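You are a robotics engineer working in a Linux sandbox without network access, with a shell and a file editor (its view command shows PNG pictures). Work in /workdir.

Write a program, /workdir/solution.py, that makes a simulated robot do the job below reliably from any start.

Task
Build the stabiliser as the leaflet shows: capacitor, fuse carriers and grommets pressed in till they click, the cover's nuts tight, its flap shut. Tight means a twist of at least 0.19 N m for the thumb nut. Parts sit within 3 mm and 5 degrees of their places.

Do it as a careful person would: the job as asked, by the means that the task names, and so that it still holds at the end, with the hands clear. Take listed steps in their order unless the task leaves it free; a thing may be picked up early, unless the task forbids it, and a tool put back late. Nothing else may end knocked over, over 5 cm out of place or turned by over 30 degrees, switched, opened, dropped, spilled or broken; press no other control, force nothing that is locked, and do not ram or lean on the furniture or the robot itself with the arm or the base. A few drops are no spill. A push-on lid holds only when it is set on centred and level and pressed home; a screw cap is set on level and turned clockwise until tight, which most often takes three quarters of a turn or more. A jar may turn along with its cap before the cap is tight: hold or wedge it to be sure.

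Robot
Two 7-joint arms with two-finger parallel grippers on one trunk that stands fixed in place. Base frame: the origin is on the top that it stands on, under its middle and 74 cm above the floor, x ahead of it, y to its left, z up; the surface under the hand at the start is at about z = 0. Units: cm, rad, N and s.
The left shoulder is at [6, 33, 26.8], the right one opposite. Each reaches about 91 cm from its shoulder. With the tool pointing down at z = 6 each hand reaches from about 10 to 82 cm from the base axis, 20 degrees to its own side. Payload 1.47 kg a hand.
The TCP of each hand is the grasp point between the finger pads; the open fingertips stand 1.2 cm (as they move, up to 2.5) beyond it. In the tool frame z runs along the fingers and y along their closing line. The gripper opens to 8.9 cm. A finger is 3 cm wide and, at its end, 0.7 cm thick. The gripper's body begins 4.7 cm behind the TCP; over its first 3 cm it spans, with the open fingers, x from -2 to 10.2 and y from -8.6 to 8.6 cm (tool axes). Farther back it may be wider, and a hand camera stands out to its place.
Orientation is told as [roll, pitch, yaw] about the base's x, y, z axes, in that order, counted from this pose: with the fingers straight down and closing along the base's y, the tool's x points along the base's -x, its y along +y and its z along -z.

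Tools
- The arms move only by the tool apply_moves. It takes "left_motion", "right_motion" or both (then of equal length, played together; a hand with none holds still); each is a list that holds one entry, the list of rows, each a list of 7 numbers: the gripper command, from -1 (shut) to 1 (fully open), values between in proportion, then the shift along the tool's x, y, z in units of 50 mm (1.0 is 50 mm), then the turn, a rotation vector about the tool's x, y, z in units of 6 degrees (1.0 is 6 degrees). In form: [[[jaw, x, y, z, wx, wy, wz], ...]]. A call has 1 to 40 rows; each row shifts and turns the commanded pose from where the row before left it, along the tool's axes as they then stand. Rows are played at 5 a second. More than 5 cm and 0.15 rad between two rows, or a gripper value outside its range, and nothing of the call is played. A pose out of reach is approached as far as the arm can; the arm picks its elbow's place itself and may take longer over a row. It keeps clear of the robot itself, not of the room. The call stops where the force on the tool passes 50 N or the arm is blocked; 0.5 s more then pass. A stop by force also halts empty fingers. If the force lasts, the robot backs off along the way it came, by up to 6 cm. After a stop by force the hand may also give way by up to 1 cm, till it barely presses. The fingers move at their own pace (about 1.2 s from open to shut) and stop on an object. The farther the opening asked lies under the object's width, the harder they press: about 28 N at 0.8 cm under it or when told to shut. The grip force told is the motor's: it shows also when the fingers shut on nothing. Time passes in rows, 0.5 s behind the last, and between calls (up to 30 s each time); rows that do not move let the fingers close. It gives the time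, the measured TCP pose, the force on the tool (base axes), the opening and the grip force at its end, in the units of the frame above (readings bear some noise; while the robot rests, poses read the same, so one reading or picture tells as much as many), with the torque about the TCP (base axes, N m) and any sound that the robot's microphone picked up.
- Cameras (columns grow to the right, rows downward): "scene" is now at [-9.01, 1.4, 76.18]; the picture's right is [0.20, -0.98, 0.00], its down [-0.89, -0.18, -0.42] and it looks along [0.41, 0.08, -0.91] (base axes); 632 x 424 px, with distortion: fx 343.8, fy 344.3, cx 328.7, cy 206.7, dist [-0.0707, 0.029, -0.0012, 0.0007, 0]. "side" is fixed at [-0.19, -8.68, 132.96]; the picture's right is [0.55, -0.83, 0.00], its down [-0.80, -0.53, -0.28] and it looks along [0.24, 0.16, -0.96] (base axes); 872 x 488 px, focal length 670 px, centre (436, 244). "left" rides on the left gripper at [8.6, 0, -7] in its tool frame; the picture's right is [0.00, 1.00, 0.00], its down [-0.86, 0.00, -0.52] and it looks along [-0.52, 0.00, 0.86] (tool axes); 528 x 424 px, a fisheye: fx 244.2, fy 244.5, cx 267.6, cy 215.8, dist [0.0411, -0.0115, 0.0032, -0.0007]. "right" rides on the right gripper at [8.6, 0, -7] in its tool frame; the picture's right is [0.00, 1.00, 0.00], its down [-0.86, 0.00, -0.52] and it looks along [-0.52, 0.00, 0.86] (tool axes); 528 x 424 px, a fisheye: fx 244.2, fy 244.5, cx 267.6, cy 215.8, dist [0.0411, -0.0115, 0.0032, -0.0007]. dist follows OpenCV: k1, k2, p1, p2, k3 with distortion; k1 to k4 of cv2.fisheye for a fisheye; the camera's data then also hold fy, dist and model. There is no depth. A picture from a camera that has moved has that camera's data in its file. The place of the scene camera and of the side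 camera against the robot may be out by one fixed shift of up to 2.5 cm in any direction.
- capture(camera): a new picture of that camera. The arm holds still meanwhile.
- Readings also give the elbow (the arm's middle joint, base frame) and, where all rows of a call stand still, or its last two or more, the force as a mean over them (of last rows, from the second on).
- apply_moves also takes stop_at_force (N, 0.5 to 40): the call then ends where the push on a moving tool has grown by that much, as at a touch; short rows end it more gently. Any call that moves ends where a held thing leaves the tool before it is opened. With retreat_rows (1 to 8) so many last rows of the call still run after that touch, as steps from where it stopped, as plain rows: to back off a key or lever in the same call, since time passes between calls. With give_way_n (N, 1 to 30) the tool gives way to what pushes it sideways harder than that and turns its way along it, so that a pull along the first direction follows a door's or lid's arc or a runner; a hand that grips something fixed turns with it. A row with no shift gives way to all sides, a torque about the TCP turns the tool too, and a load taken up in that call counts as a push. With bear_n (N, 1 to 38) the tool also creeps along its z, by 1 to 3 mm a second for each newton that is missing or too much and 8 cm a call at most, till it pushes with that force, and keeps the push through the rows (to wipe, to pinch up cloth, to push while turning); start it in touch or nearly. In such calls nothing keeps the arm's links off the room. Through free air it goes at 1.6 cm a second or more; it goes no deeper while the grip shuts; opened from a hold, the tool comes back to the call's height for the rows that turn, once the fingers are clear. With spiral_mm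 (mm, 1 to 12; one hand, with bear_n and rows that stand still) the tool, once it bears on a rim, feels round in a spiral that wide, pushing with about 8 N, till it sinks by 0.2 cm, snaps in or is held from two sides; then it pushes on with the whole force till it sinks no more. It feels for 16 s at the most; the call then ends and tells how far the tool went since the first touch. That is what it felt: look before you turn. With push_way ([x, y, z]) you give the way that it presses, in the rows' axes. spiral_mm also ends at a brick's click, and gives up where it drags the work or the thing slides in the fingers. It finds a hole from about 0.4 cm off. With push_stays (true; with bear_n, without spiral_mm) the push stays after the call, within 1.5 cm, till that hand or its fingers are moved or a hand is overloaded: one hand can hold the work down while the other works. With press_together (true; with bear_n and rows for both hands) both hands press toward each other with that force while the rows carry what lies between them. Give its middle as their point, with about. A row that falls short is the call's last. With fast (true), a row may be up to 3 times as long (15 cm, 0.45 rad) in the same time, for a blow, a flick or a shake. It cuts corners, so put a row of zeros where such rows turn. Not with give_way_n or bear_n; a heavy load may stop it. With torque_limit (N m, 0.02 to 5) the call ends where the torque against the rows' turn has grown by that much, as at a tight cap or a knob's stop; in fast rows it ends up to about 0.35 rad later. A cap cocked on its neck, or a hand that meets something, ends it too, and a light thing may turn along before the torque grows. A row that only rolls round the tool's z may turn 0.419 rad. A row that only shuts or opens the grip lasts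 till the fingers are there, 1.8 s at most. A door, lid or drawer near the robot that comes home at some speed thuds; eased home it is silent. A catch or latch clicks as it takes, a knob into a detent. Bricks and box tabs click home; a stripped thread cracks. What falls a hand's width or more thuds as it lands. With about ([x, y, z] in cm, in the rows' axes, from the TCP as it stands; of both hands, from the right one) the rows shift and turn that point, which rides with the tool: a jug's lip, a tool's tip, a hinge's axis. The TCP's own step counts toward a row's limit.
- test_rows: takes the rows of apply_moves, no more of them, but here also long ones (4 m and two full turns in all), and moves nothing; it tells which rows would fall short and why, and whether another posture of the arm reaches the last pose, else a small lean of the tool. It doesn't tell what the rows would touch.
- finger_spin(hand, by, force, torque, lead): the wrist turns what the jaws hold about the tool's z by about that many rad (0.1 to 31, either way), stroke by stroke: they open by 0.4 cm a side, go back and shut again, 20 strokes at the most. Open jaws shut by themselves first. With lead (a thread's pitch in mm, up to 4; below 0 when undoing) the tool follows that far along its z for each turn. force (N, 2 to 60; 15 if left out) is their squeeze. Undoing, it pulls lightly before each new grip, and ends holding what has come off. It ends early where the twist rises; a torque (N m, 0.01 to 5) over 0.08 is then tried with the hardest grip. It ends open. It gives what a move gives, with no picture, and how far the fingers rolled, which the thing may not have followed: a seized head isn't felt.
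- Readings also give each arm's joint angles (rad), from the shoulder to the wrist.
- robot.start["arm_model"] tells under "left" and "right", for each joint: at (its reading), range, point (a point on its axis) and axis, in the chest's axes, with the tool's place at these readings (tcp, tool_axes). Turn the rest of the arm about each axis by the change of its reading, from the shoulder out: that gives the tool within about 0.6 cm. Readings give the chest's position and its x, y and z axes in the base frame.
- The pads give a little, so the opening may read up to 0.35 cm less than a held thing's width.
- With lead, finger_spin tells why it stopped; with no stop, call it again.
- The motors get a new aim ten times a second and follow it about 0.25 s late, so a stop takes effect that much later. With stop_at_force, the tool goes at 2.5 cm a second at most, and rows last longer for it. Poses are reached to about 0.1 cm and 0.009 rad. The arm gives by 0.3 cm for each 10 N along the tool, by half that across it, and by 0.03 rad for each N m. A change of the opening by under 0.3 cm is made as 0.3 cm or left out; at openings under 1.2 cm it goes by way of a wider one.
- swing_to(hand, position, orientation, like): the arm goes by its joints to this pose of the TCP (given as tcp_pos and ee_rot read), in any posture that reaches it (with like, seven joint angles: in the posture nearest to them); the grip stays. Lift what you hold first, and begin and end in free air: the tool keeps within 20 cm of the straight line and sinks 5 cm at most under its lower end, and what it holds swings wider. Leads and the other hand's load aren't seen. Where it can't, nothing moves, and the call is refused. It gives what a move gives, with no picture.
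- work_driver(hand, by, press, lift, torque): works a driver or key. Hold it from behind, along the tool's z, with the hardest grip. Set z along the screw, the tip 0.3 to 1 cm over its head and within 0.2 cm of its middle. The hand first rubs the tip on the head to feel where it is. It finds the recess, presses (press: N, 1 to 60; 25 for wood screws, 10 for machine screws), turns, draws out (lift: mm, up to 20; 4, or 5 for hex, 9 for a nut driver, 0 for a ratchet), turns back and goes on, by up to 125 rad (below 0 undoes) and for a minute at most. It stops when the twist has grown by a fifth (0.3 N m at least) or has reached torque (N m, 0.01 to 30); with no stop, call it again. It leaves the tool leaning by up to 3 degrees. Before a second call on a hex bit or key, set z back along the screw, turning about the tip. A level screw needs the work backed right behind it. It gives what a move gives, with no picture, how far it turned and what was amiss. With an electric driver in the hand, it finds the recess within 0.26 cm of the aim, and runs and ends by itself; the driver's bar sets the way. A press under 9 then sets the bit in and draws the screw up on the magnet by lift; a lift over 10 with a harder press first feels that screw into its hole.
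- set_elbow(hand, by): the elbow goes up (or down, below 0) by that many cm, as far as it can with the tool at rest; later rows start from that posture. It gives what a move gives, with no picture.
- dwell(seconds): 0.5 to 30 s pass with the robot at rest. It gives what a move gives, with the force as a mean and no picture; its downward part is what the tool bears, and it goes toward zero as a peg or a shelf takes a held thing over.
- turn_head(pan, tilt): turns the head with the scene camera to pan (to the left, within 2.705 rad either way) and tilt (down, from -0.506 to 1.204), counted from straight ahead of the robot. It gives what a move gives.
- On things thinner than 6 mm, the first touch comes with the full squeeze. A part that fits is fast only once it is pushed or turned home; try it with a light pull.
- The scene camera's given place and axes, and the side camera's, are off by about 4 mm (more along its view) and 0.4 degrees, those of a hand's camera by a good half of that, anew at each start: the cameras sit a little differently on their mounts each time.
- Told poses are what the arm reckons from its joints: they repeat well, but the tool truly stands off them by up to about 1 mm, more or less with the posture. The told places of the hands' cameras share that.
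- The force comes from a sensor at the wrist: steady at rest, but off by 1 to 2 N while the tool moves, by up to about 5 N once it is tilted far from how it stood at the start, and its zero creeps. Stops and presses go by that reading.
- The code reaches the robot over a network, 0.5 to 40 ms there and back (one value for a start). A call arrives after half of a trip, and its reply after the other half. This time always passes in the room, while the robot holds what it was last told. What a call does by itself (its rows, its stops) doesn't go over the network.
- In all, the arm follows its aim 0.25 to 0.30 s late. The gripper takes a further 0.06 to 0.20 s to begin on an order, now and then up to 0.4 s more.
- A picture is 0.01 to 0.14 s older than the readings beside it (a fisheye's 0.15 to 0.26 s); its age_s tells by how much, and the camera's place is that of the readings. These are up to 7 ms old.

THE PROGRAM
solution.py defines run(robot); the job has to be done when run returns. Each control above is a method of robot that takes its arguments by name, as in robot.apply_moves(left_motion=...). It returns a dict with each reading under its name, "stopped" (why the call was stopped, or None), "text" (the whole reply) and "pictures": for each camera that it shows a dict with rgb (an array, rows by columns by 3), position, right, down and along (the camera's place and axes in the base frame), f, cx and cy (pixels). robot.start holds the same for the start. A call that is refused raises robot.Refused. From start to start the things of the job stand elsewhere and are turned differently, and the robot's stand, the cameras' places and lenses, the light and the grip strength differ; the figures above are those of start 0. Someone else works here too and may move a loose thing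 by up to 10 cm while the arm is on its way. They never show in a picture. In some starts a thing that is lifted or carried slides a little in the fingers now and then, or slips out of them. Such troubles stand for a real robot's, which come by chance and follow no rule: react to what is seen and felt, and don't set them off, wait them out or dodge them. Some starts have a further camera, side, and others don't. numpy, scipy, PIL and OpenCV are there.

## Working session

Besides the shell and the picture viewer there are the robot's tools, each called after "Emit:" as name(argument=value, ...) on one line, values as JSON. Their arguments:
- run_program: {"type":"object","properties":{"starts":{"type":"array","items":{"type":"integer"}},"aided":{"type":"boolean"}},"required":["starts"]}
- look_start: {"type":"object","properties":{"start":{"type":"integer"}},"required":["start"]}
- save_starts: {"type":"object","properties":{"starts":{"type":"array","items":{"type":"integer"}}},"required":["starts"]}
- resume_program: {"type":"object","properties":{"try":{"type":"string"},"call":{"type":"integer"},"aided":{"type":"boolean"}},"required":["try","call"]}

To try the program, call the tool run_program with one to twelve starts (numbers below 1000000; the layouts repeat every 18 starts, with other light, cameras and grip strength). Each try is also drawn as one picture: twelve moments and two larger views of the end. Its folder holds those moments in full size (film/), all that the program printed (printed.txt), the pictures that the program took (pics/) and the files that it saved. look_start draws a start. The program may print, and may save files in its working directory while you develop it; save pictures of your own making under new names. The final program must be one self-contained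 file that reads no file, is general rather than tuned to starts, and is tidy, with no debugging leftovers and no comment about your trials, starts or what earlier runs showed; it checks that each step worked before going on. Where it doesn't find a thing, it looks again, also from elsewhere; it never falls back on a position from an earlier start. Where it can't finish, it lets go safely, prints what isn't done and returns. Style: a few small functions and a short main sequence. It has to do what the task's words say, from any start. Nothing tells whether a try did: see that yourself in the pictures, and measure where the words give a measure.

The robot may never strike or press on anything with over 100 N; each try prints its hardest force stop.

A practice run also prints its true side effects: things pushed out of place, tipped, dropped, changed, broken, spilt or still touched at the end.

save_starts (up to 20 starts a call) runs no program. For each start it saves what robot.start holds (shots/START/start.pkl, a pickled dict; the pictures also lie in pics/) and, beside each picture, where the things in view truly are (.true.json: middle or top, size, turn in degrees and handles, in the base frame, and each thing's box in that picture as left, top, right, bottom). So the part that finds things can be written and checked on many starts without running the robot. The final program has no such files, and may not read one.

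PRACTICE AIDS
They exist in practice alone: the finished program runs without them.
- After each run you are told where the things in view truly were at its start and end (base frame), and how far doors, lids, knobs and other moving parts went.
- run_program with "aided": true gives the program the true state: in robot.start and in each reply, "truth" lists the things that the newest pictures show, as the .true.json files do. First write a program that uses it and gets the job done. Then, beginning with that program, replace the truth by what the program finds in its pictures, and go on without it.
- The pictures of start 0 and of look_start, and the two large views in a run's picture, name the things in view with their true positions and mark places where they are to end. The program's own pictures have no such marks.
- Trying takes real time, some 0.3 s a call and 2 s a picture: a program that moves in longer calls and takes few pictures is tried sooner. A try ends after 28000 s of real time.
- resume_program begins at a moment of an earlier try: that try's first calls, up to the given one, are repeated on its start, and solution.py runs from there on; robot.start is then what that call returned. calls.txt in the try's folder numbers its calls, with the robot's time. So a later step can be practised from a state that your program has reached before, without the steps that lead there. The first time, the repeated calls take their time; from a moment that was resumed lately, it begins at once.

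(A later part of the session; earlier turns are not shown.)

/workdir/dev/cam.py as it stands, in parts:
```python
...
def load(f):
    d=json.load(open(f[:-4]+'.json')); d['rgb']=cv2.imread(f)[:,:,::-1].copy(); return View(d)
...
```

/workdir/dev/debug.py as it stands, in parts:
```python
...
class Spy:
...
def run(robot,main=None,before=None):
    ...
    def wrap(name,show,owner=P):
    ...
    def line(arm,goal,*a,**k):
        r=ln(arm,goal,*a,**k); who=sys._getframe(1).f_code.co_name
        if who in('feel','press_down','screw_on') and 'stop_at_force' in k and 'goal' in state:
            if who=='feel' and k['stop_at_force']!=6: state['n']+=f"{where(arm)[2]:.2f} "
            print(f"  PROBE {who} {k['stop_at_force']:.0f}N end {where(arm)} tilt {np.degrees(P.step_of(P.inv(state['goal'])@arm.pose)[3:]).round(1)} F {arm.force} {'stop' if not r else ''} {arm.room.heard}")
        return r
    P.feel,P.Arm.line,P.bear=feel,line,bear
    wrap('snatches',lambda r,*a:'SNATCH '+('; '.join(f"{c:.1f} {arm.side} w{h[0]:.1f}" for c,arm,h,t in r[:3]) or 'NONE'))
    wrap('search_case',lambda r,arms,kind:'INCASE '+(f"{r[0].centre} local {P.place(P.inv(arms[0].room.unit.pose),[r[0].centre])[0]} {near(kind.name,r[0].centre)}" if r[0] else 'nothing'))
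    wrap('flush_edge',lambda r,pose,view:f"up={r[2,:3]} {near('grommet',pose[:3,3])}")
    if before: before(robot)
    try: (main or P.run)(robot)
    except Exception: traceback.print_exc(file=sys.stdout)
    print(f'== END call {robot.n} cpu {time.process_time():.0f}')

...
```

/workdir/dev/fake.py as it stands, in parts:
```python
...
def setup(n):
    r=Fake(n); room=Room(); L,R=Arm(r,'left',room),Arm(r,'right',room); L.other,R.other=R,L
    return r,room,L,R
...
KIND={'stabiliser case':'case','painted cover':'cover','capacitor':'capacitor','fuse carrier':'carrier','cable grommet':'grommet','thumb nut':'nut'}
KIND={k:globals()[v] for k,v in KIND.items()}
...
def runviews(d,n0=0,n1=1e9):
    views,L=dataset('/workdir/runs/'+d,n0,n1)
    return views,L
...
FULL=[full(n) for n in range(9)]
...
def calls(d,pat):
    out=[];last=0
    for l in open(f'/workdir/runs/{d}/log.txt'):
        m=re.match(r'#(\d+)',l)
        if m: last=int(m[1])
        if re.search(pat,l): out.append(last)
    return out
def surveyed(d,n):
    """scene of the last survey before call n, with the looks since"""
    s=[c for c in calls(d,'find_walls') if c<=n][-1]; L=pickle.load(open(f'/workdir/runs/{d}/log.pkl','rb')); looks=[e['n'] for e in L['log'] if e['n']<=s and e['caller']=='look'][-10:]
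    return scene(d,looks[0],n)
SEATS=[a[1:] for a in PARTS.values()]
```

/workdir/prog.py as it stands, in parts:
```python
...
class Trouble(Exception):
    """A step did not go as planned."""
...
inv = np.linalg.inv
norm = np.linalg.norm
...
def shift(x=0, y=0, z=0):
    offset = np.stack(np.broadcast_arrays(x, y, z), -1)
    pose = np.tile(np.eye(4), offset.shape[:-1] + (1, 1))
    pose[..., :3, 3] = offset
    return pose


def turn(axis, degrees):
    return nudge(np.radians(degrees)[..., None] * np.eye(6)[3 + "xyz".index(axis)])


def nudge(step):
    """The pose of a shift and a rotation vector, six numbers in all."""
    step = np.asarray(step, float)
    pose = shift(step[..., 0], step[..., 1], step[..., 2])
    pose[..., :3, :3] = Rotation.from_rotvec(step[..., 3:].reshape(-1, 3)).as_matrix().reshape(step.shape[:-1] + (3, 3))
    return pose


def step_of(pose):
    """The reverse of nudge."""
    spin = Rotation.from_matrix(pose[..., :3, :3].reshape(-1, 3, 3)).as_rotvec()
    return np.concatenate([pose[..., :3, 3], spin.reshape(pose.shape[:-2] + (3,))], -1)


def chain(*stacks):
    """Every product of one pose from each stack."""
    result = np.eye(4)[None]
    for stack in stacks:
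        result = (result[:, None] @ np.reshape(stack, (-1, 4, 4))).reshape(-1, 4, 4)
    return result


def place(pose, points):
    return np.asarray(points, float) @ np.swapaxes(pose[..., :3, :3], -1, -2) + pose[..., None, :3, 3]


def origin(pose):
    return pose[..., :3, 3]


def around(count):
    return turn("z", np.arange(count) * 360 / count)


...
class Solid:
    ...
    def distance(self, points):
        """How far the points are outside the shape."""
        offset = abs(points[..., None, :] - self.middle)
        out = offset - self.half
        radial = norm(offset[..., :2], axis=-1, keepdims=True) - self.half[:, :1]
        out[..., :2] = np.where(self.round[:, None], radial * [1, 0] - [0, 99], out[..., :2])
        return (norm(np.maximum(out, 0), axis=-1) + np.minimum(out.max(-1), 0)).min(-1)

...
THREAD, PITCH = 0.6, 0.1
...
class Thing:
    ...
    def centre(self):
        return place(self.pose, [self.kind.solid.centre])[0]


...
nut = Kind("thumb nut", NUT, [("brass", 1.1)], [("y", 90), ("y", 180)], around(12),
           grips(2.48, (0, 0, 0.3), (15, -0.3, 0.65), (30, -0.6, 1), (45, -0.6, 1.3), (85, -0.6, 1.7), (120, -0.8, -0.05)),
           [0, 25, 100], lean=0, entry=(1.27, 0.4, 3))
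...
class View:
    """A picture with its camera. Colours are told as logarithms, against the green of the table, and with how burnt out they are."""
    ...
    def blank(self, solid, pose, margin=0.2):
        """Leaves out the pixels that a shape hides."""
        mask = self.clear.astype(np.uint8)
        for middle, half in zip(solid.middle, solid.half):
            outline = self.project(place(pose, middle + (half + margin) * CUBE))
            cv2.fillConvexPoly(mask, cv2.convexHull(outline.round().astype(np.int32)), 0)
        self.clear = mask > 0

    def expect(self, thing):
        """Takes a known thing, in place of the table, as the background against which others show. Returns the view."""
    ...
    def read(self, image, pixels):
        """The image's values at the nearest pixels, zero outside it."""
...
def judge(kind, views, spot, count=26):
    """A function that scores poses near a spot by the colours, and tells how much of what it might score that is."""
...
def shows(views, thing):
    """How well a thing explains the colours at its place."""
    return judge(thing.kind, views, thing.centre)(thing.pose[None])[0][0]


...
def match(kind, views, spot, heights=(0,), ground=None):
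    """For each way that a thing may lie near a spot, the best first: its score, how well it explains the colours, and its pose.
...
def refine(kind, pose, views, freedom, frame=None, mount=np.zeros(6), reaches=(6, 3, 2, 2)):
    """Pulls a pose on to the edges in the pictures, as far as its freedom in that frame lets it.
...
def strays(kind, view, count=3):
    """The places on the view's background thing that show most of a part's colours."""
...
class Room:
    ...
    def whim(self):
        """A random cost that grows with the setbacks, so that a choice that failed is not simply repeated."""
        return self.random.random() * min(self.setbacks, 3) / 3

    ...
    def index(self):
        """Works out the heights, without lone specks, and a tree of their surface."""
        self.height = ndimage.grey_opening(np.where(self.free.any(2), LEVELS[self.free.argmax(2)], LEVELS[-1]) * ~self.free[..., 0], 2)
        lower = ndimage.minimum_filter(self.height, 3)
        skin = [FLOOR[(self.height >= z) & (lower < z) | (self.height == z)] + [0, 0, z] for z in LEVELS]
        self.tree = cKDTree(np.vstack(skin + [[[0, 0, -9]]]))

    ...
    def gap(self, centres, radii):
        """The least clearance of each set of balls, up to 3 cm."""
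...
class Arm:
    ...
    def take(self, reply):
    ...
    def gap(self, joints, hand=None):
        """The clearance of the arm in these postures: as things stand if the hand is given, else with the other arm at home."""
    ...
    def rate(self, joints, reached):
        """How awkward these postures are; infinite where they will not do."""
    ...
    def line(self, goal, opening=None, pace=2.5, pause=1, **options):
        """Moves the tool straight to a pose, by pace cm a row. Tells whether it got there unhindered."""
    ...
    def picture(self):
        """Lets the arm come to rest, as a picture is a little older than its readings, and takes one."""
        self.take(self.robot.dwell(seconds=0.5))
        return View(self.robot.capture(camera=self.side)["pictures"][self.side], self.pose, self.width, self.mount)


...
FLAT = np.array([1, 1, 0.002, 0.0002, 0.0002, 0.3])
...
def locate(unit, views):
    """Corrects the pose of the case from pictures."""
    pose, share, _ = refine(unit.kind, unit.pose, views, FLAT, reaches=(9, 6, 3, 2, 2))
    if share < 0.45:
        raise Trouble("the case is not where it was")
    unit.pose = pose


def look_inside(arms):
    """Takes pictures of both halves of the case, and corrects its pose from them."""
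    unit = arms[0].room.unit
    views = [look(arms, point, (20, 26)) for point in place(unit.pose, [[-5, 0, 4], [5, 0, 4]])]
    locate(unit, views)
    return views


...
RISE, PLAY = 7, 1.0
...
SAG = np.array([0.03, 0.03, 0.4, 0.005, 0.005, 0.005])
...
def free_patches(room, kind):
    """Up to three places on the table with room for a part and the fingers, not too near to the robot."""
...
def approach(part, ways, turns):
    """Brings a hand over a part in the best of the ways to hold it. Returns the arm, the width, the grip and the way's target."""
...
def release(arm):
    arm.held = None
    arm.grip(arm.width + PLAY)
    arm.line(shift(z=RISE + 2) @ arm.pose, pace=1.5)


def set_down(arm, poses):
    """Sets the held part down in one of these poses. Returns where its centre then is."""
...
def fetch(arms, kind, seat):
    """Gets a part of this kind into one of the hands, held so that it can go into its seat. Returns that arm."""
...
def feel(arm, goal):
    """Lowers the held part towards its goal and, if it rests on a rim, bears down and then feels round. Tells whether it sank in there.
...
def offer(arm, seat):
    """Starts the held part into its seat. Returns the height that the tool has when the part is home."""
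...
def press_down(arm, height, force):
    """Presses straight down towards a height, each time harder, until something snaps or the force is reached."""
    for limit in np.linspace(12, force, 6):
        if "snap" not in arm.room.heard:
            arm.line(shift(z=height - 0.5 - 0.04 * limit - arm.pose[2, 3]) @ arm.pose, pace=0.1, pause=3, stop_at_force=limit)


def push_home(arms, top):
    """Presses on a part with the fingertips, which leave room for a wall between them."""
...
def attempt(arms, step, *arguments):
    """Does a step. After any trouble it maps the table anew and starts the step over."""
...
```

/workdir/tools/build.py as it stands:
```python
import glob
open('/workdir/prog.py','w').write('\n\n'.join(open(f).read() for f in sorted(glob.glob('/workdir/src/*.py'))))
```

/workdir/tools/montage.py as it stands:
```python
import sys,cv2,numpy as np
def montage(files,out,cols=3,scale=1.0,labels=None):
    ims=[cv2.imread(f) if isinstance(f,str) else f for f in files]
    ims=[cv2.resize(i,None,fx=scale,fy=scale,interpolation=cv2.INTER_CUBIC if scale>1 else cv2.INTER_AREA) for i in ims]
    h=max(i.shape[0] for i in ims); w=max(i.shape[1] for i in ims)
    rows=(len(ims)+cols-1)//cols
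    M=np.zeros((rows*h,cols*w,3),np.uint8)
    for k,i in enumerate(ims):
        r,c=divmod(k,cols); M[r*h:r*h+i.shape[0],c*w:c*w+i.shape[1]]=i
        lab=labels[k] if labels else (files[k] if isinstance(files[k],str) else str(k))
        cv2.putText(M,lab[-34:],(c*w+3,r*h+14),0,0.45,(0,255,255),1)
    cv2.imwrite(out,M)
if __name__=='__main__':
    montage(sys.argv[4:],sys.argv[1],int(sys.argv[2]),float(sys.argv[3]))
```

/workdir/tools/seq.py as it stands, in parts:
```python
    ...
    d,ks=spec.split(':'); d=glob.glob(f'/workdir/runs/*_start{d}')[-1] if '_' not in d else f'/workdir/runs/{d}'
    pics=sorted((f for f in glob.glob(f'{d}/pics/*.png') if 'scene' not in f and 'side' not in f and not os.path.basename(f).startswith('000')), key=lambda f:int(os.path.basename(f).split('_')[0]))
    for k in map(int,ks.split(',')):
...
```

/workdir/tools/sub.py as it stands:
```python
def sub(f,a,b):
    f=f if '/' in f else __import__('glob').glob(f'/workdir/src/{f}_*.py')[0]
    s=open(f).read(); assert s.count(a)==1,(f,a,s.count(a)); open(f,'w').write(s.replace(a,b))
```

```bash
cd /workdir && cp -r src /tmp/src_034 && PYTHONPATH=tools python - <<'EOF'
from sub import sub
sub('a', '''        """How far the points are outside the shape."""
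''', '''        """How far the points are outside the shape. Many points are taken by halves, to spare memory."""
        if len(points) > 1 and points.size > 3000:
            return np.concatenate([self.distance(half) for half in np.array_split(points, 2)])
''')
EOF
python tools/build.py; sed -n '/def solve/,/def park/p' src/f_arm.py; tools/py /tmp/mem.py
```

```text
    def solve(self, goals, joints, rounds=25):
        """The joint angles nearest to the given ones that reach the goals, and whether they do."""
        for _ in range(rounds):
            frames = self.frames(joints)
            tool = frames[:, 7] @ self.tool
            axes = (frames[:, :7, :3, :3] @ self.axes[..., None])[..., 0]
            levers = origin(tool)[:, None] - place(frames[:, :7], self.points[:, None])[:, :, 0]
            jacobian = np.concatenate([np.cross(axes, levers) / 30, axes], -1)
            spin = step_of(goals @ inv(tool))[:, 3:]
            error = np.hstack([(origin(goals) - origin(tool)) / 30, spin])
            step = (jacobian @ np.linalg.solve(np.swapaxes(jacobian, 1, 2) @ jacobian + 1e-3 * np.eye(6), error[..., None]))[..., 0]
            joints = joints + step / np.maximum(1, 2.5 * abs(step).max(1, keepdims=True))
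        return joints, norm(error, axis=1) < 0.004

    def slack(self, joints):
        return np.minimum(joints - self.limits[:, 0], self.limits[:, 1] - joints).min(-1)

    def body(self, joints):
        return place(self.frames(joints)[..., self.link, :, :], self.centres)[..., 0, :]

    def hand(self):
        """Balls that fill the gripper and what it holds, in the tool's frame."""
        balls = gripper(max(self.width, 0)).balls()
        if self.held:
            load = self.held.kind.rough.balls(0.5)
            balls = np.vstack([balls, np.c_[place(self.held.pose, load[:, :3]), load[:, 3]]])
        return balls

    def gap(self, joints, hand=None):
        """The clearance of the arm in these postures: as things stand if the hand is given, else with the other arm at home."""
        balls = gripper(4.0).balls(1.5) if hand is None else hand
        body, tips = self.body(joints), place(self.frames(joints)[:, 7] @ self.tool, balls[:, :3])
        centres, radii = np.concatenate([body, tips], 1), np.r_[self.radii, balls[:, 3]]
        outer, inner = np.r_[self.link >= 6, np.ones(len(balls), bool)], self.link <= 2
        other, palm = self.other, gripper(OPEN).balls(3)
        posture = other.home if hand is None else other.joints
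        theirs = np.vstack([other.body(posture), place(other.frames(posture)[7] @ other.tool, palm[:, :3])])
        gaps = [self.room.gap(body[:, ~inner], self.radii[~inner]), (self.room.wall_distance(body) - self.radii).min(1),
                between(centres, radii, theirs[None], np.r_[other.radii, palm[:, 3]] + 1),
                between(centres[:, outer], radii[outer], body[:, inner], self.radii[inner])]
        return np.min(gaps + ([] if hand is None else [self.room.gap(tips, balls[:, 3])]), 0)

    def rate(self, joints, reached):
        """How awkward these postures are; infinite where they will not do."""
        cost = np.full(len(joints), np.inf)
        good = reached & (self.slack(joints) > 0.12)
        if good.any():
            gap, joints = self.gap(joints[good]), joints[good]
            cost[good] = (np.where(gap > 0, 0.4 * (3 - gap), np.inf) + 0.4 * abs(joints[:, 2]) + 0.15 * abs(joints[:, 4])
                          + 3 * np.maximum(0.5 - self.slack(joints), 0) + 3 * np.maximum(0.5 - joints[:, [3, 5]].min(1), 0)
                          + np.maximum(-0.9 - joints[:, 1], 0) + 5 * np.maximum(abs(joints[:, 0] + joints[:, 2]) - 1.6, 0))
        return cost

    def postures(self, *stages):
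        """For each series of poses the best posture to begin it in, and its cost."""
        wrist = place(stages[0], [[0, 0, -25]])[:, 0] - self.points[0]
        bearing = np.arctan2(wrist[:, 1], wrist[:, 0])
        roll = bearing - np.arctan2(stages[0][:, 1, 1], stages[0][:, 0, 1]) - np.pi / 2
        seeds = np.zeros((len(SEEDS), len(wrist), 7)) + [0, 0, 0, 1.8, 0, 1.4, 0]
        for seed, (swivel, lean) in zip(seeds, SEEDS):
            seed[:, 0], seed[:, 1], seed[:, 2], seed[:, 6] = self.sense * bearing + swivel, lean, -swivel, self.sense * roll
        first, reached = self.solve(np.tile(stages[0], (len(SEEDS), 1, 1)), seeds.reshape(-1, 7))
        joints = first = (first + np.pi) % (2 * np.pi) - np.pi
        cost = self.rate(first, reached)
        for stage in stages[1:]:
            joints, reached = self.solve(np.tile(stage, (len(SEEDS), 1, 1)), joints, 8)
            cost = np.maximum(cost, self.rate(joints, reached & np.isfinite(cost)))
        cost = (cost + 0.1 * norm(first - self.joints, axis=1)).reshape(len(SEEDS), -1)
        return first.reshape(seeds.shape)[cost.argmin(0), np.arange(len(wrist))], cost.min(0)

    def passable(self, start, end):
        """Whether the arm can swing straight between two postures."""
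        share = np.linspace(0, 1, int(abs(end - start).max() / 0.06) + 3)[:, None]
        path = start + share * (end - start)
        gaps, track = self.gap(path, self.hand()), origin(self.frames(path)[:, 7] @ self.tool)
        straight = track[0] + share * (track[-1] - track[0])
        return (gaps.min() > min(1.2, gaps[0] - 0.15, max(gaps[-1], 0) - 0.15)
                and norm(track - straight, axis=1).max() < 17 and track[:, 2].min() > straight[:, 2].min() - 4)

    def web(self, end):
        """Free postures around the way to a given one, the two ends first, and the cost of swinging between any two."""
        ends, random = np.array([self.joints, end]), self.room.random
        tools = self.frames(ends)[:, 7] @ self.tool
        anchors = np.vstack([self.solve(away @ tools, ends)[0] for away in shift([0, 0, 0, 0, 8, 16], 0, [0, 4, 10, 18, 3, 8])] + [self.home])
        (first, second), (share, scale) = random.choice(anchors, (2, 600)), random.random((2, 600, 1))
        scatter = scale * random.normal(size=(600, 7)) * [0.5, 0.4, 0.5, 0.4, 0.3, 0.4, 0.3]
        nodes = np.vstack([anchors, first + share * (second - first) + scatter])
        gaps, costs = self.gap(nodes, self.hand()), self.rate(nodes, True)
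        gaps[:2], costs[:2] = 3, 0
        usable = np.flatnonzero((gaps > 0.3) & (costs < 2.8))[:300]
        nodes, tolls = nodes[usable], 0.1 + np.maximum(1.5 - gaps[usable], 0) + 0.05 * costs[usable]
        return nodes, (nodes[:, None] - nodes) ** 2 @ [1, 1, 0.6, 0.6, 0.2, 0.3, 0.05] + tolls[:, None] + tolls

    def routes(self, end):
        """Series of postures that lead to the given one through free air."""
        if self.passable(self.joints, end):
            yield [end]
        for _ in range(2):
            yield from self.detours(*self.web(end), end)

    def detours(self, nodes, costs, end):
        costs[0, 1] = costs[1, 0] = 0
        passable = functools.cache(lambda a, b: self.passable(nodes[a], nodes[b]))
        for _ in range(150):
            onward, way = dijkstra(costs, indices=1, return_predecessors=True)[1], [0]
            while onward[way[-1]] >= 0:
                way.append(onward[way[-1]])
            blocked = [stage for stage in zip(way, way[1:]) if not passable(*stage)]
            if way[-1] == 1 and not blocked:
                stops, blocked = way[:2], [way[:2]]
                for node in way[2:]:
                    stops = stops[:-1 if costs[stops[-2], node] and passable(stops[-2], node) else None] + [node]
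                yield [*nodes[stops[1:-1]], end]
            for a, b in blocked:
                costs[a, b] = costs[b, a] = 0

    def swing(self, joints, pose=None):
        """Swings straight to a posture. Tells whether the robot agreed to."""
        pose = self.frames(joints)[7] @ self.tool if pose is None else pose
        angles = Rotation.from_matrix((pose @ DOWN)[:3, :3]).as_euler("xyz")
        try:
            self.take(self.robot.swing_to(hand=self.side, position=origin(pose).tolist(),
                                          orientation=angles.tolist(), like=joints.tolist()))
        except self.robot.Refused:
            return False
        return True

    @property
    def parked(self):
import (91, 91)
[406, 409, 412, 415, 418, 422, 426, 429, 432, 435]
scene (207, 219)
{'rgb': (2686, dtype('float32')), 'clear': (223, dtype('bool')), 'colour': (3581, dtype('float32')), 'usual': (895, dtype('float32')), 'depth': (895, dtype('float32')), 'green': (223, dtype('bool'))}
redraw 6 MB 0.8s (207, 219)
spots 24 MB 0.4s (209, 219)
clear 13 MB 1.4s (193, 219)
clearfix 27 MB 0.4s (193, 219)
clearfix 5 MB 0.1s (198, 219)
clearfix 5 MB 0.1s (198, 219)
expect 21 MB 1.3s (195, 222)
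match 4 MB 0.2s (196, 222)
choose 38 MB 12.0s (217, 229)
stop 38 MB 8.9s (217, 229)
stopcap 462 MB 27.1s (218, 648)
stopnut 312 MB 26.2s (234, 648)
handier 292 MB 10.2s (212, 648)
routes 95 MB 0.4s (243, 648)
```

```bash
cd /workdir && PYTHONPATH=tools python - <<'EOF'
from sub import sub
sub('f', '''else with the other arm at home."""
''', '''else with the other arm at home."""
        if len(joints) > 200:
            return np.concatenate([self.gap(half, hand) for half in np.array_split(joints, 2)])
''')
EOF
python tools/build.py; tools/py /tmp/mem.py | tail -7; cat dev/inject.py
```

```text
match 4 MB 0.2s (195, 221)
choose 17 MB 12.5s (209, 221)
stop 17 MB 9.4s (209, 221)
stopcap 25 MB 27.3s (194, 223)
stopnut 18 MB 26.6s (209, 223)
handier 79 MB 10.9s (212, 274)
routes 24 MB 0.4s (216, 274)
"""dev only: drops parts on purpose and offsets goals, to exercise the recovery"""
import numpy as np,os
def arm_faults(robot,rate=.6,kinds=None,offset=.15,seed=None,most=1):
    import prog as P
    start=int(os.getcwd().split('start')[-1]); rnd=np.random.default_rng(start if seed is None else seed+start); done={}
    offer,feel,attempt=P.offer,P.feel,P.attempt; step=[0]
    def att(*a): step[0]+=1; return attempt(*a)
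    def off(arm,seat):
        kind=arm.held.kind; r=rate.get(kind.name.split()[-1],0) if isinstance(rate,dict) else rate
        if done.setdefault(step[0],0)<most:
            done[step[0]]+=1
            if rnd.random()<r:
                goal=(arm.room.unit.pose@seat)[:3,3]+[0,0,arm.pose[2,3]+3]-[0,0,(arm.room.unit.pose@seat)[2,3]]; here=arm.pose[:3,3]; u=rnd.choice([0,.3,.5,.7,.85,1])
                way=goal-here; way[2]=0; T=P.shift(*(u*way+[0,0,(max(15,here[2]+2)-here[2])*min(2*u,1)]))@arm.pose
                T=(P.shift(*T[:3,3])@P.around(8)@P.shift(*-T[:3,3])@T) if u else T[None]
                j,c=arm.postures(T); P.first_of(zip(c,[arm]*8,T,j))
                print(f'  INJECT drop {kind.name} u={u} at {arm.pose[:3,3]}')
                w=arm.width; arm.held=None; arm.line(P.shift(*(way/np.linalg.norm(way)*6*(0<u<1)))@arm.pose,w+1.5,pace=rnd.uniform(1.5,3),pause=3)
                raise P.Trouble('the part slipped out of the fingers (injected)')
        return offer(arm,seat)
    def fe(arm,goal):
        d=np.r_[rnd.uniform(-offset,offset,2),0]; print('  INJECT offset',d@arm.room.unit.pose[:3,:3]); return feel(arm,P.shift(*d)@goal)
    P.offer,P.attempt=off,att
    if offset: P.feel=fe
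```

```bash
cd /workdir; cat > /tmp/sits.py <<'EOF'
from fake import *
import os
rows=[]
for d in sorted(os.path.basename(x) for p in sys.argv[1:] for x in glob.glob(f'runs/{p}*')):
    if not os.path.exists(f'runs/{d}/log.pkl'): continue
    L=pickle.load(open(f'runs/{d}/log.pkl','rb'))['log']
    ends=calls(d,'INCASE|SITS'); starts=calls(d,'STEP inspect')
    pairs=[[e['n'] for e in L if e['n']<=n][-2:] for n in ends]+[[e['n'] for e in L if e['n']>n][:2] for n in starts]
    for a,b in pairs[:6]:
        views,_=runviews(d,a,b)
        if len(views)!=2 or not views[0].truth: continue
        n=[len(k.solid.pieces) for k in FULL].index(views[0].joined)
        pose=refine(FULL[n],views[0].unit,views,FLAT,reaches=(9,6,3,2,2))[0]
        ts=views[0].truth+views[1].truth
        for k in ({n,n-1}&({0,1,2,3,4} if n<6 else {6,7})):
            kind,seat=SEATS[k]; vs,_=runviews(d,a,b); vs=[v.expect(Thing(FULL[k],pose)) for v in vs]
            c=Thing(kind,pose@seat).centre
            t=min((t for t in ts if KIND.get(t['name']) is kind),key=lambda t:norm(np.array(t['centre'])-c),default=None)
            off=np.array(t['centre'])-c if t else np.array([99,0,0])
            hs=np.linspace(0,kind.entry[0],5); q=[shows(vs,Thing(kind,shift(z=h)@pose@seat)) for h in hs]
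            lab='in' if norm(off[:2])<.4 and t['tilt']<12 else 'near' if norm(off[:2])<3.5 else 'empty'
            rows.append((kind.name,lab,max(q),hs[np.argmax(q)],d,a,off.round(1),t and t['tilt']))
for name in sorted({r[0] for r in rows}):
    for lab in('in','empty'):
        q=np.sort([r[2] for r in rows if r[:2]==(name,lab)]); print(name,lab,len(q),q[:4],q[len(q)//2:][:1],q[-4:])
    for r in rows:
        if r[:2]==(name,'near') or r[:2]==(name,'in') and r[6][2]>.3: print('   ',r[1],f'{r[2]:.2f} h {r[3]:.1f}',*r[4:])
EOF
time tools/py /tmp/sits.py 02[6-9] 03[1-6] 2>&1 | cut -c1-200
```

```text
capacitor in 21 [0.33 0.34 0.34 0.34] [0.57] [0.62 0.63 0.65 0.66]
capacitor empty 7 [-0.55 -0.49 -0.43 -0.42] [-0.42] [-0.42 -0.41 -0.38 -0.36]
fuse carrier in 51 [0.48 0.51 0.54 0.56] [0.7] [0.78 0.8  0.81 0.82]
fuse carrier empty 46 [-0.64 -0.63 -0.62 -0.62] [-0.59] [-0.5  -0.48 -0.44 -0.41]
    near -0.30 h 0.0 027_start42 271 [ 1.1 -1.6 -0. ] 7
    near 0.54 h 0.0 032_start1015 175 [ 0.4 -0.3  0.4] 90
    near -0.28 h 0.0 036_start3008 346 [-1.5  1.  -0. ] 8
grommet in 7 [0.47 0.5  0.53 0.56] [0.56] [0.56 0.57 0.59 0.6 ]
grommet empty 22 [-0.55 -0.54 -0.52 -0.52] [-0.49] [-0.43 -0.42 -0.39 -0.34]
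thumb nut in 11 [0.39 0.4  0.42 0.43] [0.44] [0.46 0.47 0.52 0.55]
thumb nut empty 14 [-0.82 -0.81 -0.8  -0.8 ] [-0.78] [-0.77 -0.76 -0.74 -0.7 ]
    in 0.44 h 0.6 036_start3007 418 [-0.1 -0.   0.6] 0
    in 0.55 h 0.6 036_start3007 624 [-0.1 -0.   0.6] 0
real	1m26.679s
user	1m24.893s
sys	0m1.114s
```

```bash
cd /workdir && cat > /tmp/sits2.py <<'EOF'
from fake import *
import os,json
def test(tag,k,mk,pose):
    kind,seat=SEATS[k]; unit=Thing(FULL[k],pose); vs=[v.expect(unit) for v in mk()]
    for v in vs:
        for o,s in SEATS[:k]:
            if o is kind: v.blank(kind.solid,pose@s,.3)
    poses=shift(z=np.linspace(0,kind.entry[0],5))@pose@seat
    q,s=judge(kind,vs,Thing(kind,poses[2]).centre)(poses); i=q.argmax()
    if q[i]<-.1: return
    fits=[match(kind,vs,sp,ground=unit)[0] for v in vs for sp in strays(kind,v)]
    fs,fq,fp=max(fits,key=lambda f:f[0]*max(f[1],0),default=(0,0,np.eye(4)))
    sh=refine(kind,poses[i],vs,SAG,reaches=(6,3,2))[1]
    print(kind.name,tag,f'seat q {q[i]:.2f} s {s[i]:.0f} share {sh:.2f} | free q {fq:.2f} s {fs:.0f} up {fp[2,2]:.2f} off {Thing(kind,fp).centre-Thing(kind,pose@seat).centre} ratio {q[i]*s[i]/max(fs*fq,1):.2f}',flush=True)
for d in ['032_start1015','036_start3000','036_start3007','036_start3008','036_start3003','036_start3015','036_start3011','033_start2007','033_start2010']:
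    L=pickle.load(open(f'runs/{d}/log.pkl','rb'))['log']
    ends=calls(d,'INCASE|SITS'); starts=calls(d,'STEP inspect')
    pairs=[[e['n'] for e in L if e['n']<=n][-2:] for n in ends]+[[e['n'] for e in L if e['n']>n][:2] for n in starts]
    for a,b in pairs[:5]:
        views,_=runviews(d,a,b)
        if len(views)!=2: continue
        n=[len(k.solid.pieces) for k in FULL].index(views[0].joined)
        pose=refine(FULL[n],views[0].unit,views,FLAT,reaches=(9,6,3,2,2))[0]
        for k in ({n,n-1}&({0,1,2,3,4} if n<6 else {6,7})): test(f'{d} {a} k{k-n}',k,lambda:runviews(d,a,b)[0],pose)
d='runs/034_start3008'; r,room,A,B=setup(3008%18)
pics=sorted((f for f in glob.glob(f'{d}/pics/*.png') if 'scene' not in f and 'side' not in f and not os.path.basename(f).startswith('000')), key=lambda f:int(os.path.basename(f).split('_')[0]))
def load(k):
    p=json.load(open(pics[k][:-4]+'.json')); p['rgb']=cv2.imread(pics[k])[:,:,::-1].copy(); v=View(p); return View(p,v.told@inv(A.eye),3.)
for ks in ((40,41),(55,56)):
    pose,sh,_=refine(FULL[2],shift(23.5,-5.1)@turn('z',144),[load(k) for k in ks],FLAT,reaches=(9,6,3,2,2)); test(f'3008 tipped {sh:.2f}',2,lambda:[load(k) for k in ks],pose)
EOF
time tools/py /tmp/sits2.py 2>&1 | sort | cut -c1-200
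```

```text
capacitor 032_start1015 175 k-1 seat q 0.43 s 73 share 0.66 | free q 0.25 s 52 up 1.00 off [-0.06  0.33  1.8 ] ratio 2.41
capacitor 036_start3000 117 k0 seat q 0.36 s 65 share 0.68 | free q 0.15 s 34 up 1.00 off [-0.01  0.82  1.82] ratio 4.69
capacitor 036_start3000 185 k0 seat q 0.49 s 88 share 0.73 | free q 0.19 s 44 up 1.00 off [0.03 0.79 1.82] ratio 5.24
capacitor 036_start3000 236 k0 seat q 0.52 s 94 share 0.67 | free q 0.27 s 60 up 1.00 off [0.04 0.16 1.84] ratio 2.96
capacitor 036_start3000 350 k0 seat q 0.50 s 90 share 0.72 | free q 0.27 s 62 up 1.00 off [-0.13  0.49  1.81] ratio 2.61
capacitor 036_start3000 399 k0 seat q 0.37 s 66 share 0.68 | free q 0.12 s 28 up 1.00 off [-0.    0.19  1.83] ratio 7.06
capacitor 036_start3008 139 k-1 seat q 0.55 s 103 share 0.73 | free q 0.29 s 67 up -1.00 off [ 0.74 -0.28  1.8 ] ratio 2.88
capacitor 036_start3008 195 k-1 seat q 0.59 s 108 share 0.75 | free q 0.33 s 75 up 1.00 off [ 0.77 -0.37  1.83] ratio 2.55
capacitor 036_start3011 190 k-1 seat q 0.61 s 112 share 0.70 | free q 0.36 s 82 up 1.00 off [ 0.93 -0.21  1.82] ratio 2.30
capacitor 036_start3015 133 k-1 seat q 0.58 s 82 share 0.66 | free q 0.27 s 49 up 1.00 off [0.08 0.38 1.83] ratio 3.68
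fuse carrier 032_start1015 175 k0 seat q 0.53 s 129 share 0.24 | free q 0.74 s 213 up -0.02 off [ 0.32 -0.25  0.47] ratio 0.44
fuse carrier 032_start1015 303 k-1 seat q 0.76 s 186 share 0.48 | free q 0.61 s 175 up 0.35 off [0.24 0.42 0.34] ratio 1.34
fuse carrier 033_start2007 208 k-1 seat q 0.70 s 168 share 0.48 | free q 0.60 s 149 up -0.97 off [ 0.03 -0.04  1.08] ratio 1.31
fuse carrier 033_start2007 304 k-1 seat q 0.68 s 165 share 0.53 | free q 0.60 s 140 up -0.99 off [-0.02  0.02  1.14] ratio 1.33
fuse carrier 033_start2007 333 k-1 seat q 0.75 s 186 share 0.60 | free q 0.59 s 172 up 0.32 off [0.24 0.29 0.38] ratio 1.39
fuse carrier 033_start2007 387 k-1 seat q 0.77 s 194 share 0.62 | free q 0.56 s 168 up 0.30 off [0.09 0.4  0.43] ratio 1.60
fuse carrier 036_start3003 188 k-1 seat q 0.75 s 183 share 0.44 | free q 0.64 s 179 up 0.46 off [-0.03  0.36  0.38] ratio 1.20
fuse carrier 036_start3003 335 k-1 seat q 0.78 s 191 share 0.42 | free q 0.61 s 173 up 0.40 off [0.12 0.38 0.18] ratio 1.41
fuse carrier 036_start3003 408 k-1 seat q 0.78 s 197 share 0.46 | free q 0.66 s 202 up 0.89 off [ 0.15 -0.81  0.58] ratio 1.15
fuse carrier 036_start3008 252 k-1 seat q 0.76 s 185 share 0.65 | free q 0.67 s 155 up -0.99 off [-0.05  0.04  1.24] ratio 1.37
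fuse carrier 036_start3008 346 k-1 seat q 0.56 s 201 share 0.62 | free q 0.72 s 289 up 0.81 off [ 0.3  -0.39  0.92] ratio 0.54
fuse carrier 036_start3011 291 k-1 seat q 0.73 s 151 share 0.56 | free q 0.65 s 132 up -1.00 off [-0.03  0.11  1.11] ratio 1.29
fuse carrier 036_start3011 390 k-1 seat q 0.72 s 159 share 0.67 | free q 0.64 s 138 up -0.99 off [0.01 0.13 1.23] ratio 1.28
fuse carrier 036_start3011 423 k-1 seat q 0.71 s 85 share 0.64 | free q 0.81 s 98 up -1.00 off [ 0.02 -0.02  1.11] ratio 0.76
fuse carrier 036_start3015 183 k-1 seat q 0.64 s 136 share 0.56 | free q 0.53 s 128 up 0.94 off [-0.22 -0.33  0.97] ratio 1.29
fuse carrier 036_start3015 299 k-1 seat q 0.76 s 193 share 0.50 | free q 0.55 s 174 up 0.94 off [-0.34 -0.59  0.97] ratio 1.54
grommet 033_start2007 420 k-1 seat q 0.58 s 98 share 0.77 | free q 0.53 s 92 up 1.00 off [ 0.47 -0.04  0.24] ratio 1.15
grommet 036_start3015 334 k-1 seat q 0.54 s 68 share 0.75 | free q 0.42 s 62 up 0.93 off [ 0.67 -0.31  3.12] ratio 1.42
thumb nut 036_start3007 418 k0 seat q 0.46 s 52 share 0.88 | free q 0.45 s 45 up -0.98 off [-0.11  0.01  1.25] ratio 1.18
thumb nut 036_start3007 624 k0 seat q 0.57 s 140 share 0.85 | free q 0.52 s 114 up -0.99 off [-0.04  0.18  1.26] ratio 1.35
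real	1m16.010s
user	1m15.128s
sys	0m0.746s
```

```bash
cd /workdir && PYTHONPATH=tools python - <<'EOF'
from sub import sub
sub('f', '''        self.held, self.source, self.width = None, None, 0
''', '''        self.held, self.source, self.width, self.tare = None, None, 0, np.zeros(3)
''')
sub('f', '''        self.take(self.robot.dwell(seconds=0.5))
''', '''        self.take(self.robot.dwell(seconds=0.5))
        self.tare = self.force
''')
sub('e', '''        self.seated[name] = kind, seat
''', '''        self.seated[name], self.heard = (kind, seat), ""
''')
sub('h', '''def seating_costs(''', '''def lowered(part):
    """The pose of a part that lies as this one does, but on the table and over the origin."""
    balls = part.kind.solid.balls()
    return shift(*-part.centre[:2], (balls[:, 3] - place(part.pose, balls[:, :3])[:, 2]).max()) @ part.pose


def seating_costs(''')
sub('h', '''    balls = kind.solid.balls()
    lowered = shift(*-part.centre[:2], (balls[:, 3] - place(part.pose, balls[:, :3])[:, 2]).max()) @ part.pose
    poses = chain(free_patches(arms[0].room, kind), around(8), [lowered, *kind.stands])
''', '''    poses = chain(free_patches(arms[0].room, kind), around(8), [lowered(part), *kind.stands])
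''')
sub('h', '''def pick(arms, part, views, seat):
''', '''def grasp(arm, part, width, grip, exact=True):
    """Comes down on a part and shuts the fingers on it."""
    tool = part.pose @ grip
    arm.line(shift(z=RISE - 2) @ tool, width + PLAY, pause=4)
    if not arm.line(tool, pace=0.6, stop_at_force=8) and (exact or arm.pose[2, 3] > tool[2, 3] + 1):
        raise Trouble("the fingers met something")
    arm.grip(0)
    if abs(arm.width + 0.1 - width) > (0.35 if exact else width - 0.7):
        arm.grip(width + PLAY)
        raise Trouble(f"the fingers missed the {part.kind.name}")
    off = step_of(inv(arm.pose) @ tool) * [1, 0, 1, 0, 1, 0]
    arm.held, arm.source = Thing(part.kind, nudge(off) @ inv(grip)), part


def caught(arm):
    """Whether the held part is a nut that has caught the thread of its stud, as a light pull shows."""
    if arm.held.kind is not nut:
        return False
    arm.line(shift(z=0.6) @ arm.pose, pace=0.1, pause=3)
    pull = arm.tare[2] - arm.force[2]
    if pull > 3:
        arm.line(shift(z=-0.6) @ arm.pose, pace=0.1)
    return pull > 3


def pick(arms, part, views, seat):
''')
sub('h', '''    arm.line(shift(z=RISE - 2) @ pose @ grip, width + PLAY, pause=4)
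    if not arm.line(pose @ grip, pace=0.6, stop_at_force=8) and (exact or arm.pose[2, 3] > (pose @ grip)[2, 3] + 1):
        raise Trouble("the fingers met something")
    arm.grip(0)
    if abs(arm.width + 0.1 - width) > (0.35 if exact else width - 0.7):
        arm.grip(width + PLAY)
        raise Trouble(f"the fingers missed the {kind.name}")
    off = step_of(inv(arm.pose) @ pose @ grip) * [1, 0, 1, 0, 1, 0]
    arm.held, arm.source = Thing(kind, nudge(off) @ inv(grip)), pose
''', '''    grasp(arm, Thing(kind, pose), width, grip, exact)
    if not exact and caught(arm):
        release(arm)
        raise Trouble("the nut is on its stud")
''')
sub('h', '''        if feel(arm, goal):
''', '''        if feel(arm, goal) or caught(arm):
''')
sub('i', '''def press_in(arms, kind, seat):
    """Presses a part in until it snaps: in the grip first, and from above if the grip is too weak for it."""
    arm = fetch(arms, kind, seat)
    arm.room.heard = ""
    press_down(arm, offer(arm, seat), 27)
    release(arm)
    for _ in range(2):
        if "snap" not in arm.room.heard:
            push_home(arms, seat @ shift(z=kind.solid.corners[-1, 2]))
    if "snap" not in arm.room.heard:
''', '''def sits(arms, kind, seat):
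    """Whether, after a setback, a part stands in the seat, as it may if it slipped from the fingers right over it.

    After several setbacks the answer is now and then no in any case, so that a jammed part gets taken out."""
    room = arms[0].room
    if not room.setbacks or room.whim() > 0.7:
        return False
    views = [view.expect(room.unit) for view in look_inside(arms)]
    parts = [Thing(kind, room.unit.pose @ seat @ shift(z=z)) for z in np.linspace(0, kind.entry[0], 5)]
    quality, part = max(((shows(views, part), part) for part in parts), key=lambda fit: fit[0])
    return quality > 0.15 and quality + refine(kind, part.pose, views, SAG)[1] > 0.92


def press_in(arms, kind, seat):
    """Presses a part in until it snaps: in the grip first, and from above if the grip is too weak for it."""
    room = arms[0].room
    if not sits(arms, kind, seat):
        arm = fetch(arms, kind, seat)
        room.heard = ""
        press_down(arm, offer(arm, seat), 27)
        release(arm)
    for _ in range(2):
        if "snap" not in room.heard:
            push_home(arms, seat @ shift(z=kind.solid.corners[-1, 2]))
    if "snap" not in room.heard:
''')
sub('i', '''def screw_on(arms, kind, seat):
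''', '''def start_nut(arms, seat):
    """Gets a nut on to the thread of its stud, and a hand on it. Returns that arm.

    If the nut stands there already, or if the hand sinks too far with it, it is gripped anew and tried with a light pull."""
    if not sits(arms, nut, seat):
        arm = fetch(arms, nut, seat)
        height = offer(arm, seat)
        arm.line(shift(z=-0.8) @ arm.pose, pace=0.07, stop_at_force=3)
        if arm.pose[2, 3] > height:
            return arm
        release(arm)
    unit, seat = arms[0].room.unit, seat @ shift(z=THREAD / 2)
    arm, width, grip, _ = approach(Thing(nut, unit.pose @ seat), [(0, arm, nut.holds[0], None) for arm in arms], nut.turns)
    locate(unit, [arm.picture()])
    grasp(arm, Thing(nut, unit.pose @ seat), width, grip)
    if not caught(arm):
        raise Trouble("the nut does not catch the thread")
    return arm


def screw_on(arms, kind, seat):
''')
sub('i', '''    arm = fetch(arms, kind, seat)
    height = offer(arm, seat)
    arm.line(shift(z=-0.8) @ arm.pose, pace=0.07, stop_at_force=3)
    if arm.pose[2, 3] < height:
        raise Trouble("the nut slides over the thread")
    arm.held, home''', '''    arm = start_nut(arms, seat)
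    arm.held, home''')
sub('i', '''    """Puts the held part back where it came from, or else down on whatever is below."""
    try:
        set_down(arm, arm.source)
    except NoWay:
        arm.line(shift(z=-arm.pose[2, 3]) @ arm.pose, pace=0.4, stop_at_force=4)
        release(arm)
''', '''    """Lays the held part on a free patch if it is small, or else where it came from, or else on whatever is below."""
    part = arm.source
    patches = [] if part.kind is cover else [chain(free_patches(arm.room, part.kind), around(8), lowered(part))]
    for poses in [*patches, part.pose]:
        with contextlib.suppress(NoWay):
            return set_down(arm, poses)
    arm.line(shift(z=-arm.pose[2, 3]) @ arm.pose, pace=0.4, stop_at_force=4)
    release(arm)
''')
EOF
grep -n "source\|THREAD" src/*.py | cut -c1-170
cat >> dev/inject.py <<'EOF'

def late_faults(robot,rate=.6):
    """lets a part go right over its seat, or pretends that a nut has slid in the fingers"""
    import prog as P
    start=int(os.getcwd().split('start')[-1]); rnd=np.random.default_rng(start); done=set(); feel,attempt=P.feel,P.attempt; step=[0]
    def att(*a): step[0]+=1; return attempt(*a)
    def fe(arm,goal):
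        kind=arm.held.kind; r=rate.get(kind.name.split()[-1],0) if isinstance(rate,dict) else rate
        if step[0] in done or done.add(step[0]) or rnd.random()>r: return feel(arm,goal)
        how=rnd.choice(['drop','drop','up','sag']) if kind is P.nut else rnd.choice(['drop','drop','drop','pressed'])
        h=rnd.uniform(.05,1.0); print(f'  INJECT drop {kind.name} u={how}{h:.1f}')
        if how=='sag': return feel(arm,P.shift(z=-.4)@goal)
        if how=='up':
            r=feel(arm,goal); arm.grip(arm.width+1); arm.line(P.shift(z=-.7)@arm.pose,pace=.1,stop_at_force=3); arm.grip(0); return r
        if how=='pressed': feel(arm,goal); h>.5 and kind is not P.cover and P.press_down(arm,goal[2,3],27)
        else: arm.line(P.shift(z=kind.entry[0]+h)@goal,pace=.4,pause=3,stop_at_force=6)
        arm.held=None; arm.grip(arm.width+1.5)
        raise P.Trouble('the part slipped (injected)')
    P.feel,P.attempt=fe,att
EOF
PYTHONPATH=tools python - <<'EOF'
s=open('/workdir/dev/debug.py').read()
s=s.replace("    if before: before(robot)","    wrap('sits',lambda r,arms,*a:arms[0].room.setbacks and f'SITS {r}'); wrap('caught',lambda r,arm:arm.held.kind is P.nut and f'CAUGHT {r}')\n    if before: before(robot)")
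s=s.replace("print(f'== END call {robot.n} cpu {time.process_time():.0f}')","import resource; print(f'== END call {robot.n} mem {resource.getrusage(0).ru_maxrss//1024} cpu {time.process_time():.0f}')")
s=s.replace("'screw_on') and 'stop_at_force'","'screw_on','start_nut') and 'stop_at_force'")
open('/workdir/dev/debug.py','w').write(s)
s=open('/workdir/tools/lg').read()
s=s.replace("|SNATCH|","|SITS|CAUGHT|SNATCH|").replace("s/.*PUSHHOME/push/;","s/.*PUSHHOME/push/; s/.*SITS/sits/; s/.*CAUGHT/caught/;")
open('/workdir/tools/lg','w').write(s)
EOF
cat > tools/late_solution.py <<'EOF'
import sys; sys.path[:0]=['/workdir','/workdir/dev']
import debug, inject
def run(robot): debug.run(robot, before=lambda r: inject.late_faults(r, dict(capacitor=.6, carrier=.45, grommet=.45, cover=.7, nut=.75)))
EOF
python tools/build.py && python -c "import prog" && python -m pyflakes prog.py; cp tools/late_solution.py solution.py
```

```text
src/b_parts.py:4:THREAD, PITCH = 0.6, 0.1
src/f_arm.py:31:        self.held, self.source, self.width, self.tare = None, None, 0, np.zeros(3)
src/h_handle.py:129:    arm.held, arm.source = Thing(part.kind, nudge(off) @ inv(grip)), part
src/i_job.py:132:    unit, seat = arms[0].room.unit, seat @ shift(z=THREAD / 2)
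src/i_job.py:146:    arm.held, home, thread = None, (seat @ kind.holds[0][1])[2, 3], THREAD
src/i_job.py:152:        if "rose to the torque" in (arm.reply["stopped"] or "") and thread < THREAD / 3:
src/i_job.py:188:    part = arm.source
python3.13: No module named pyflakes
```

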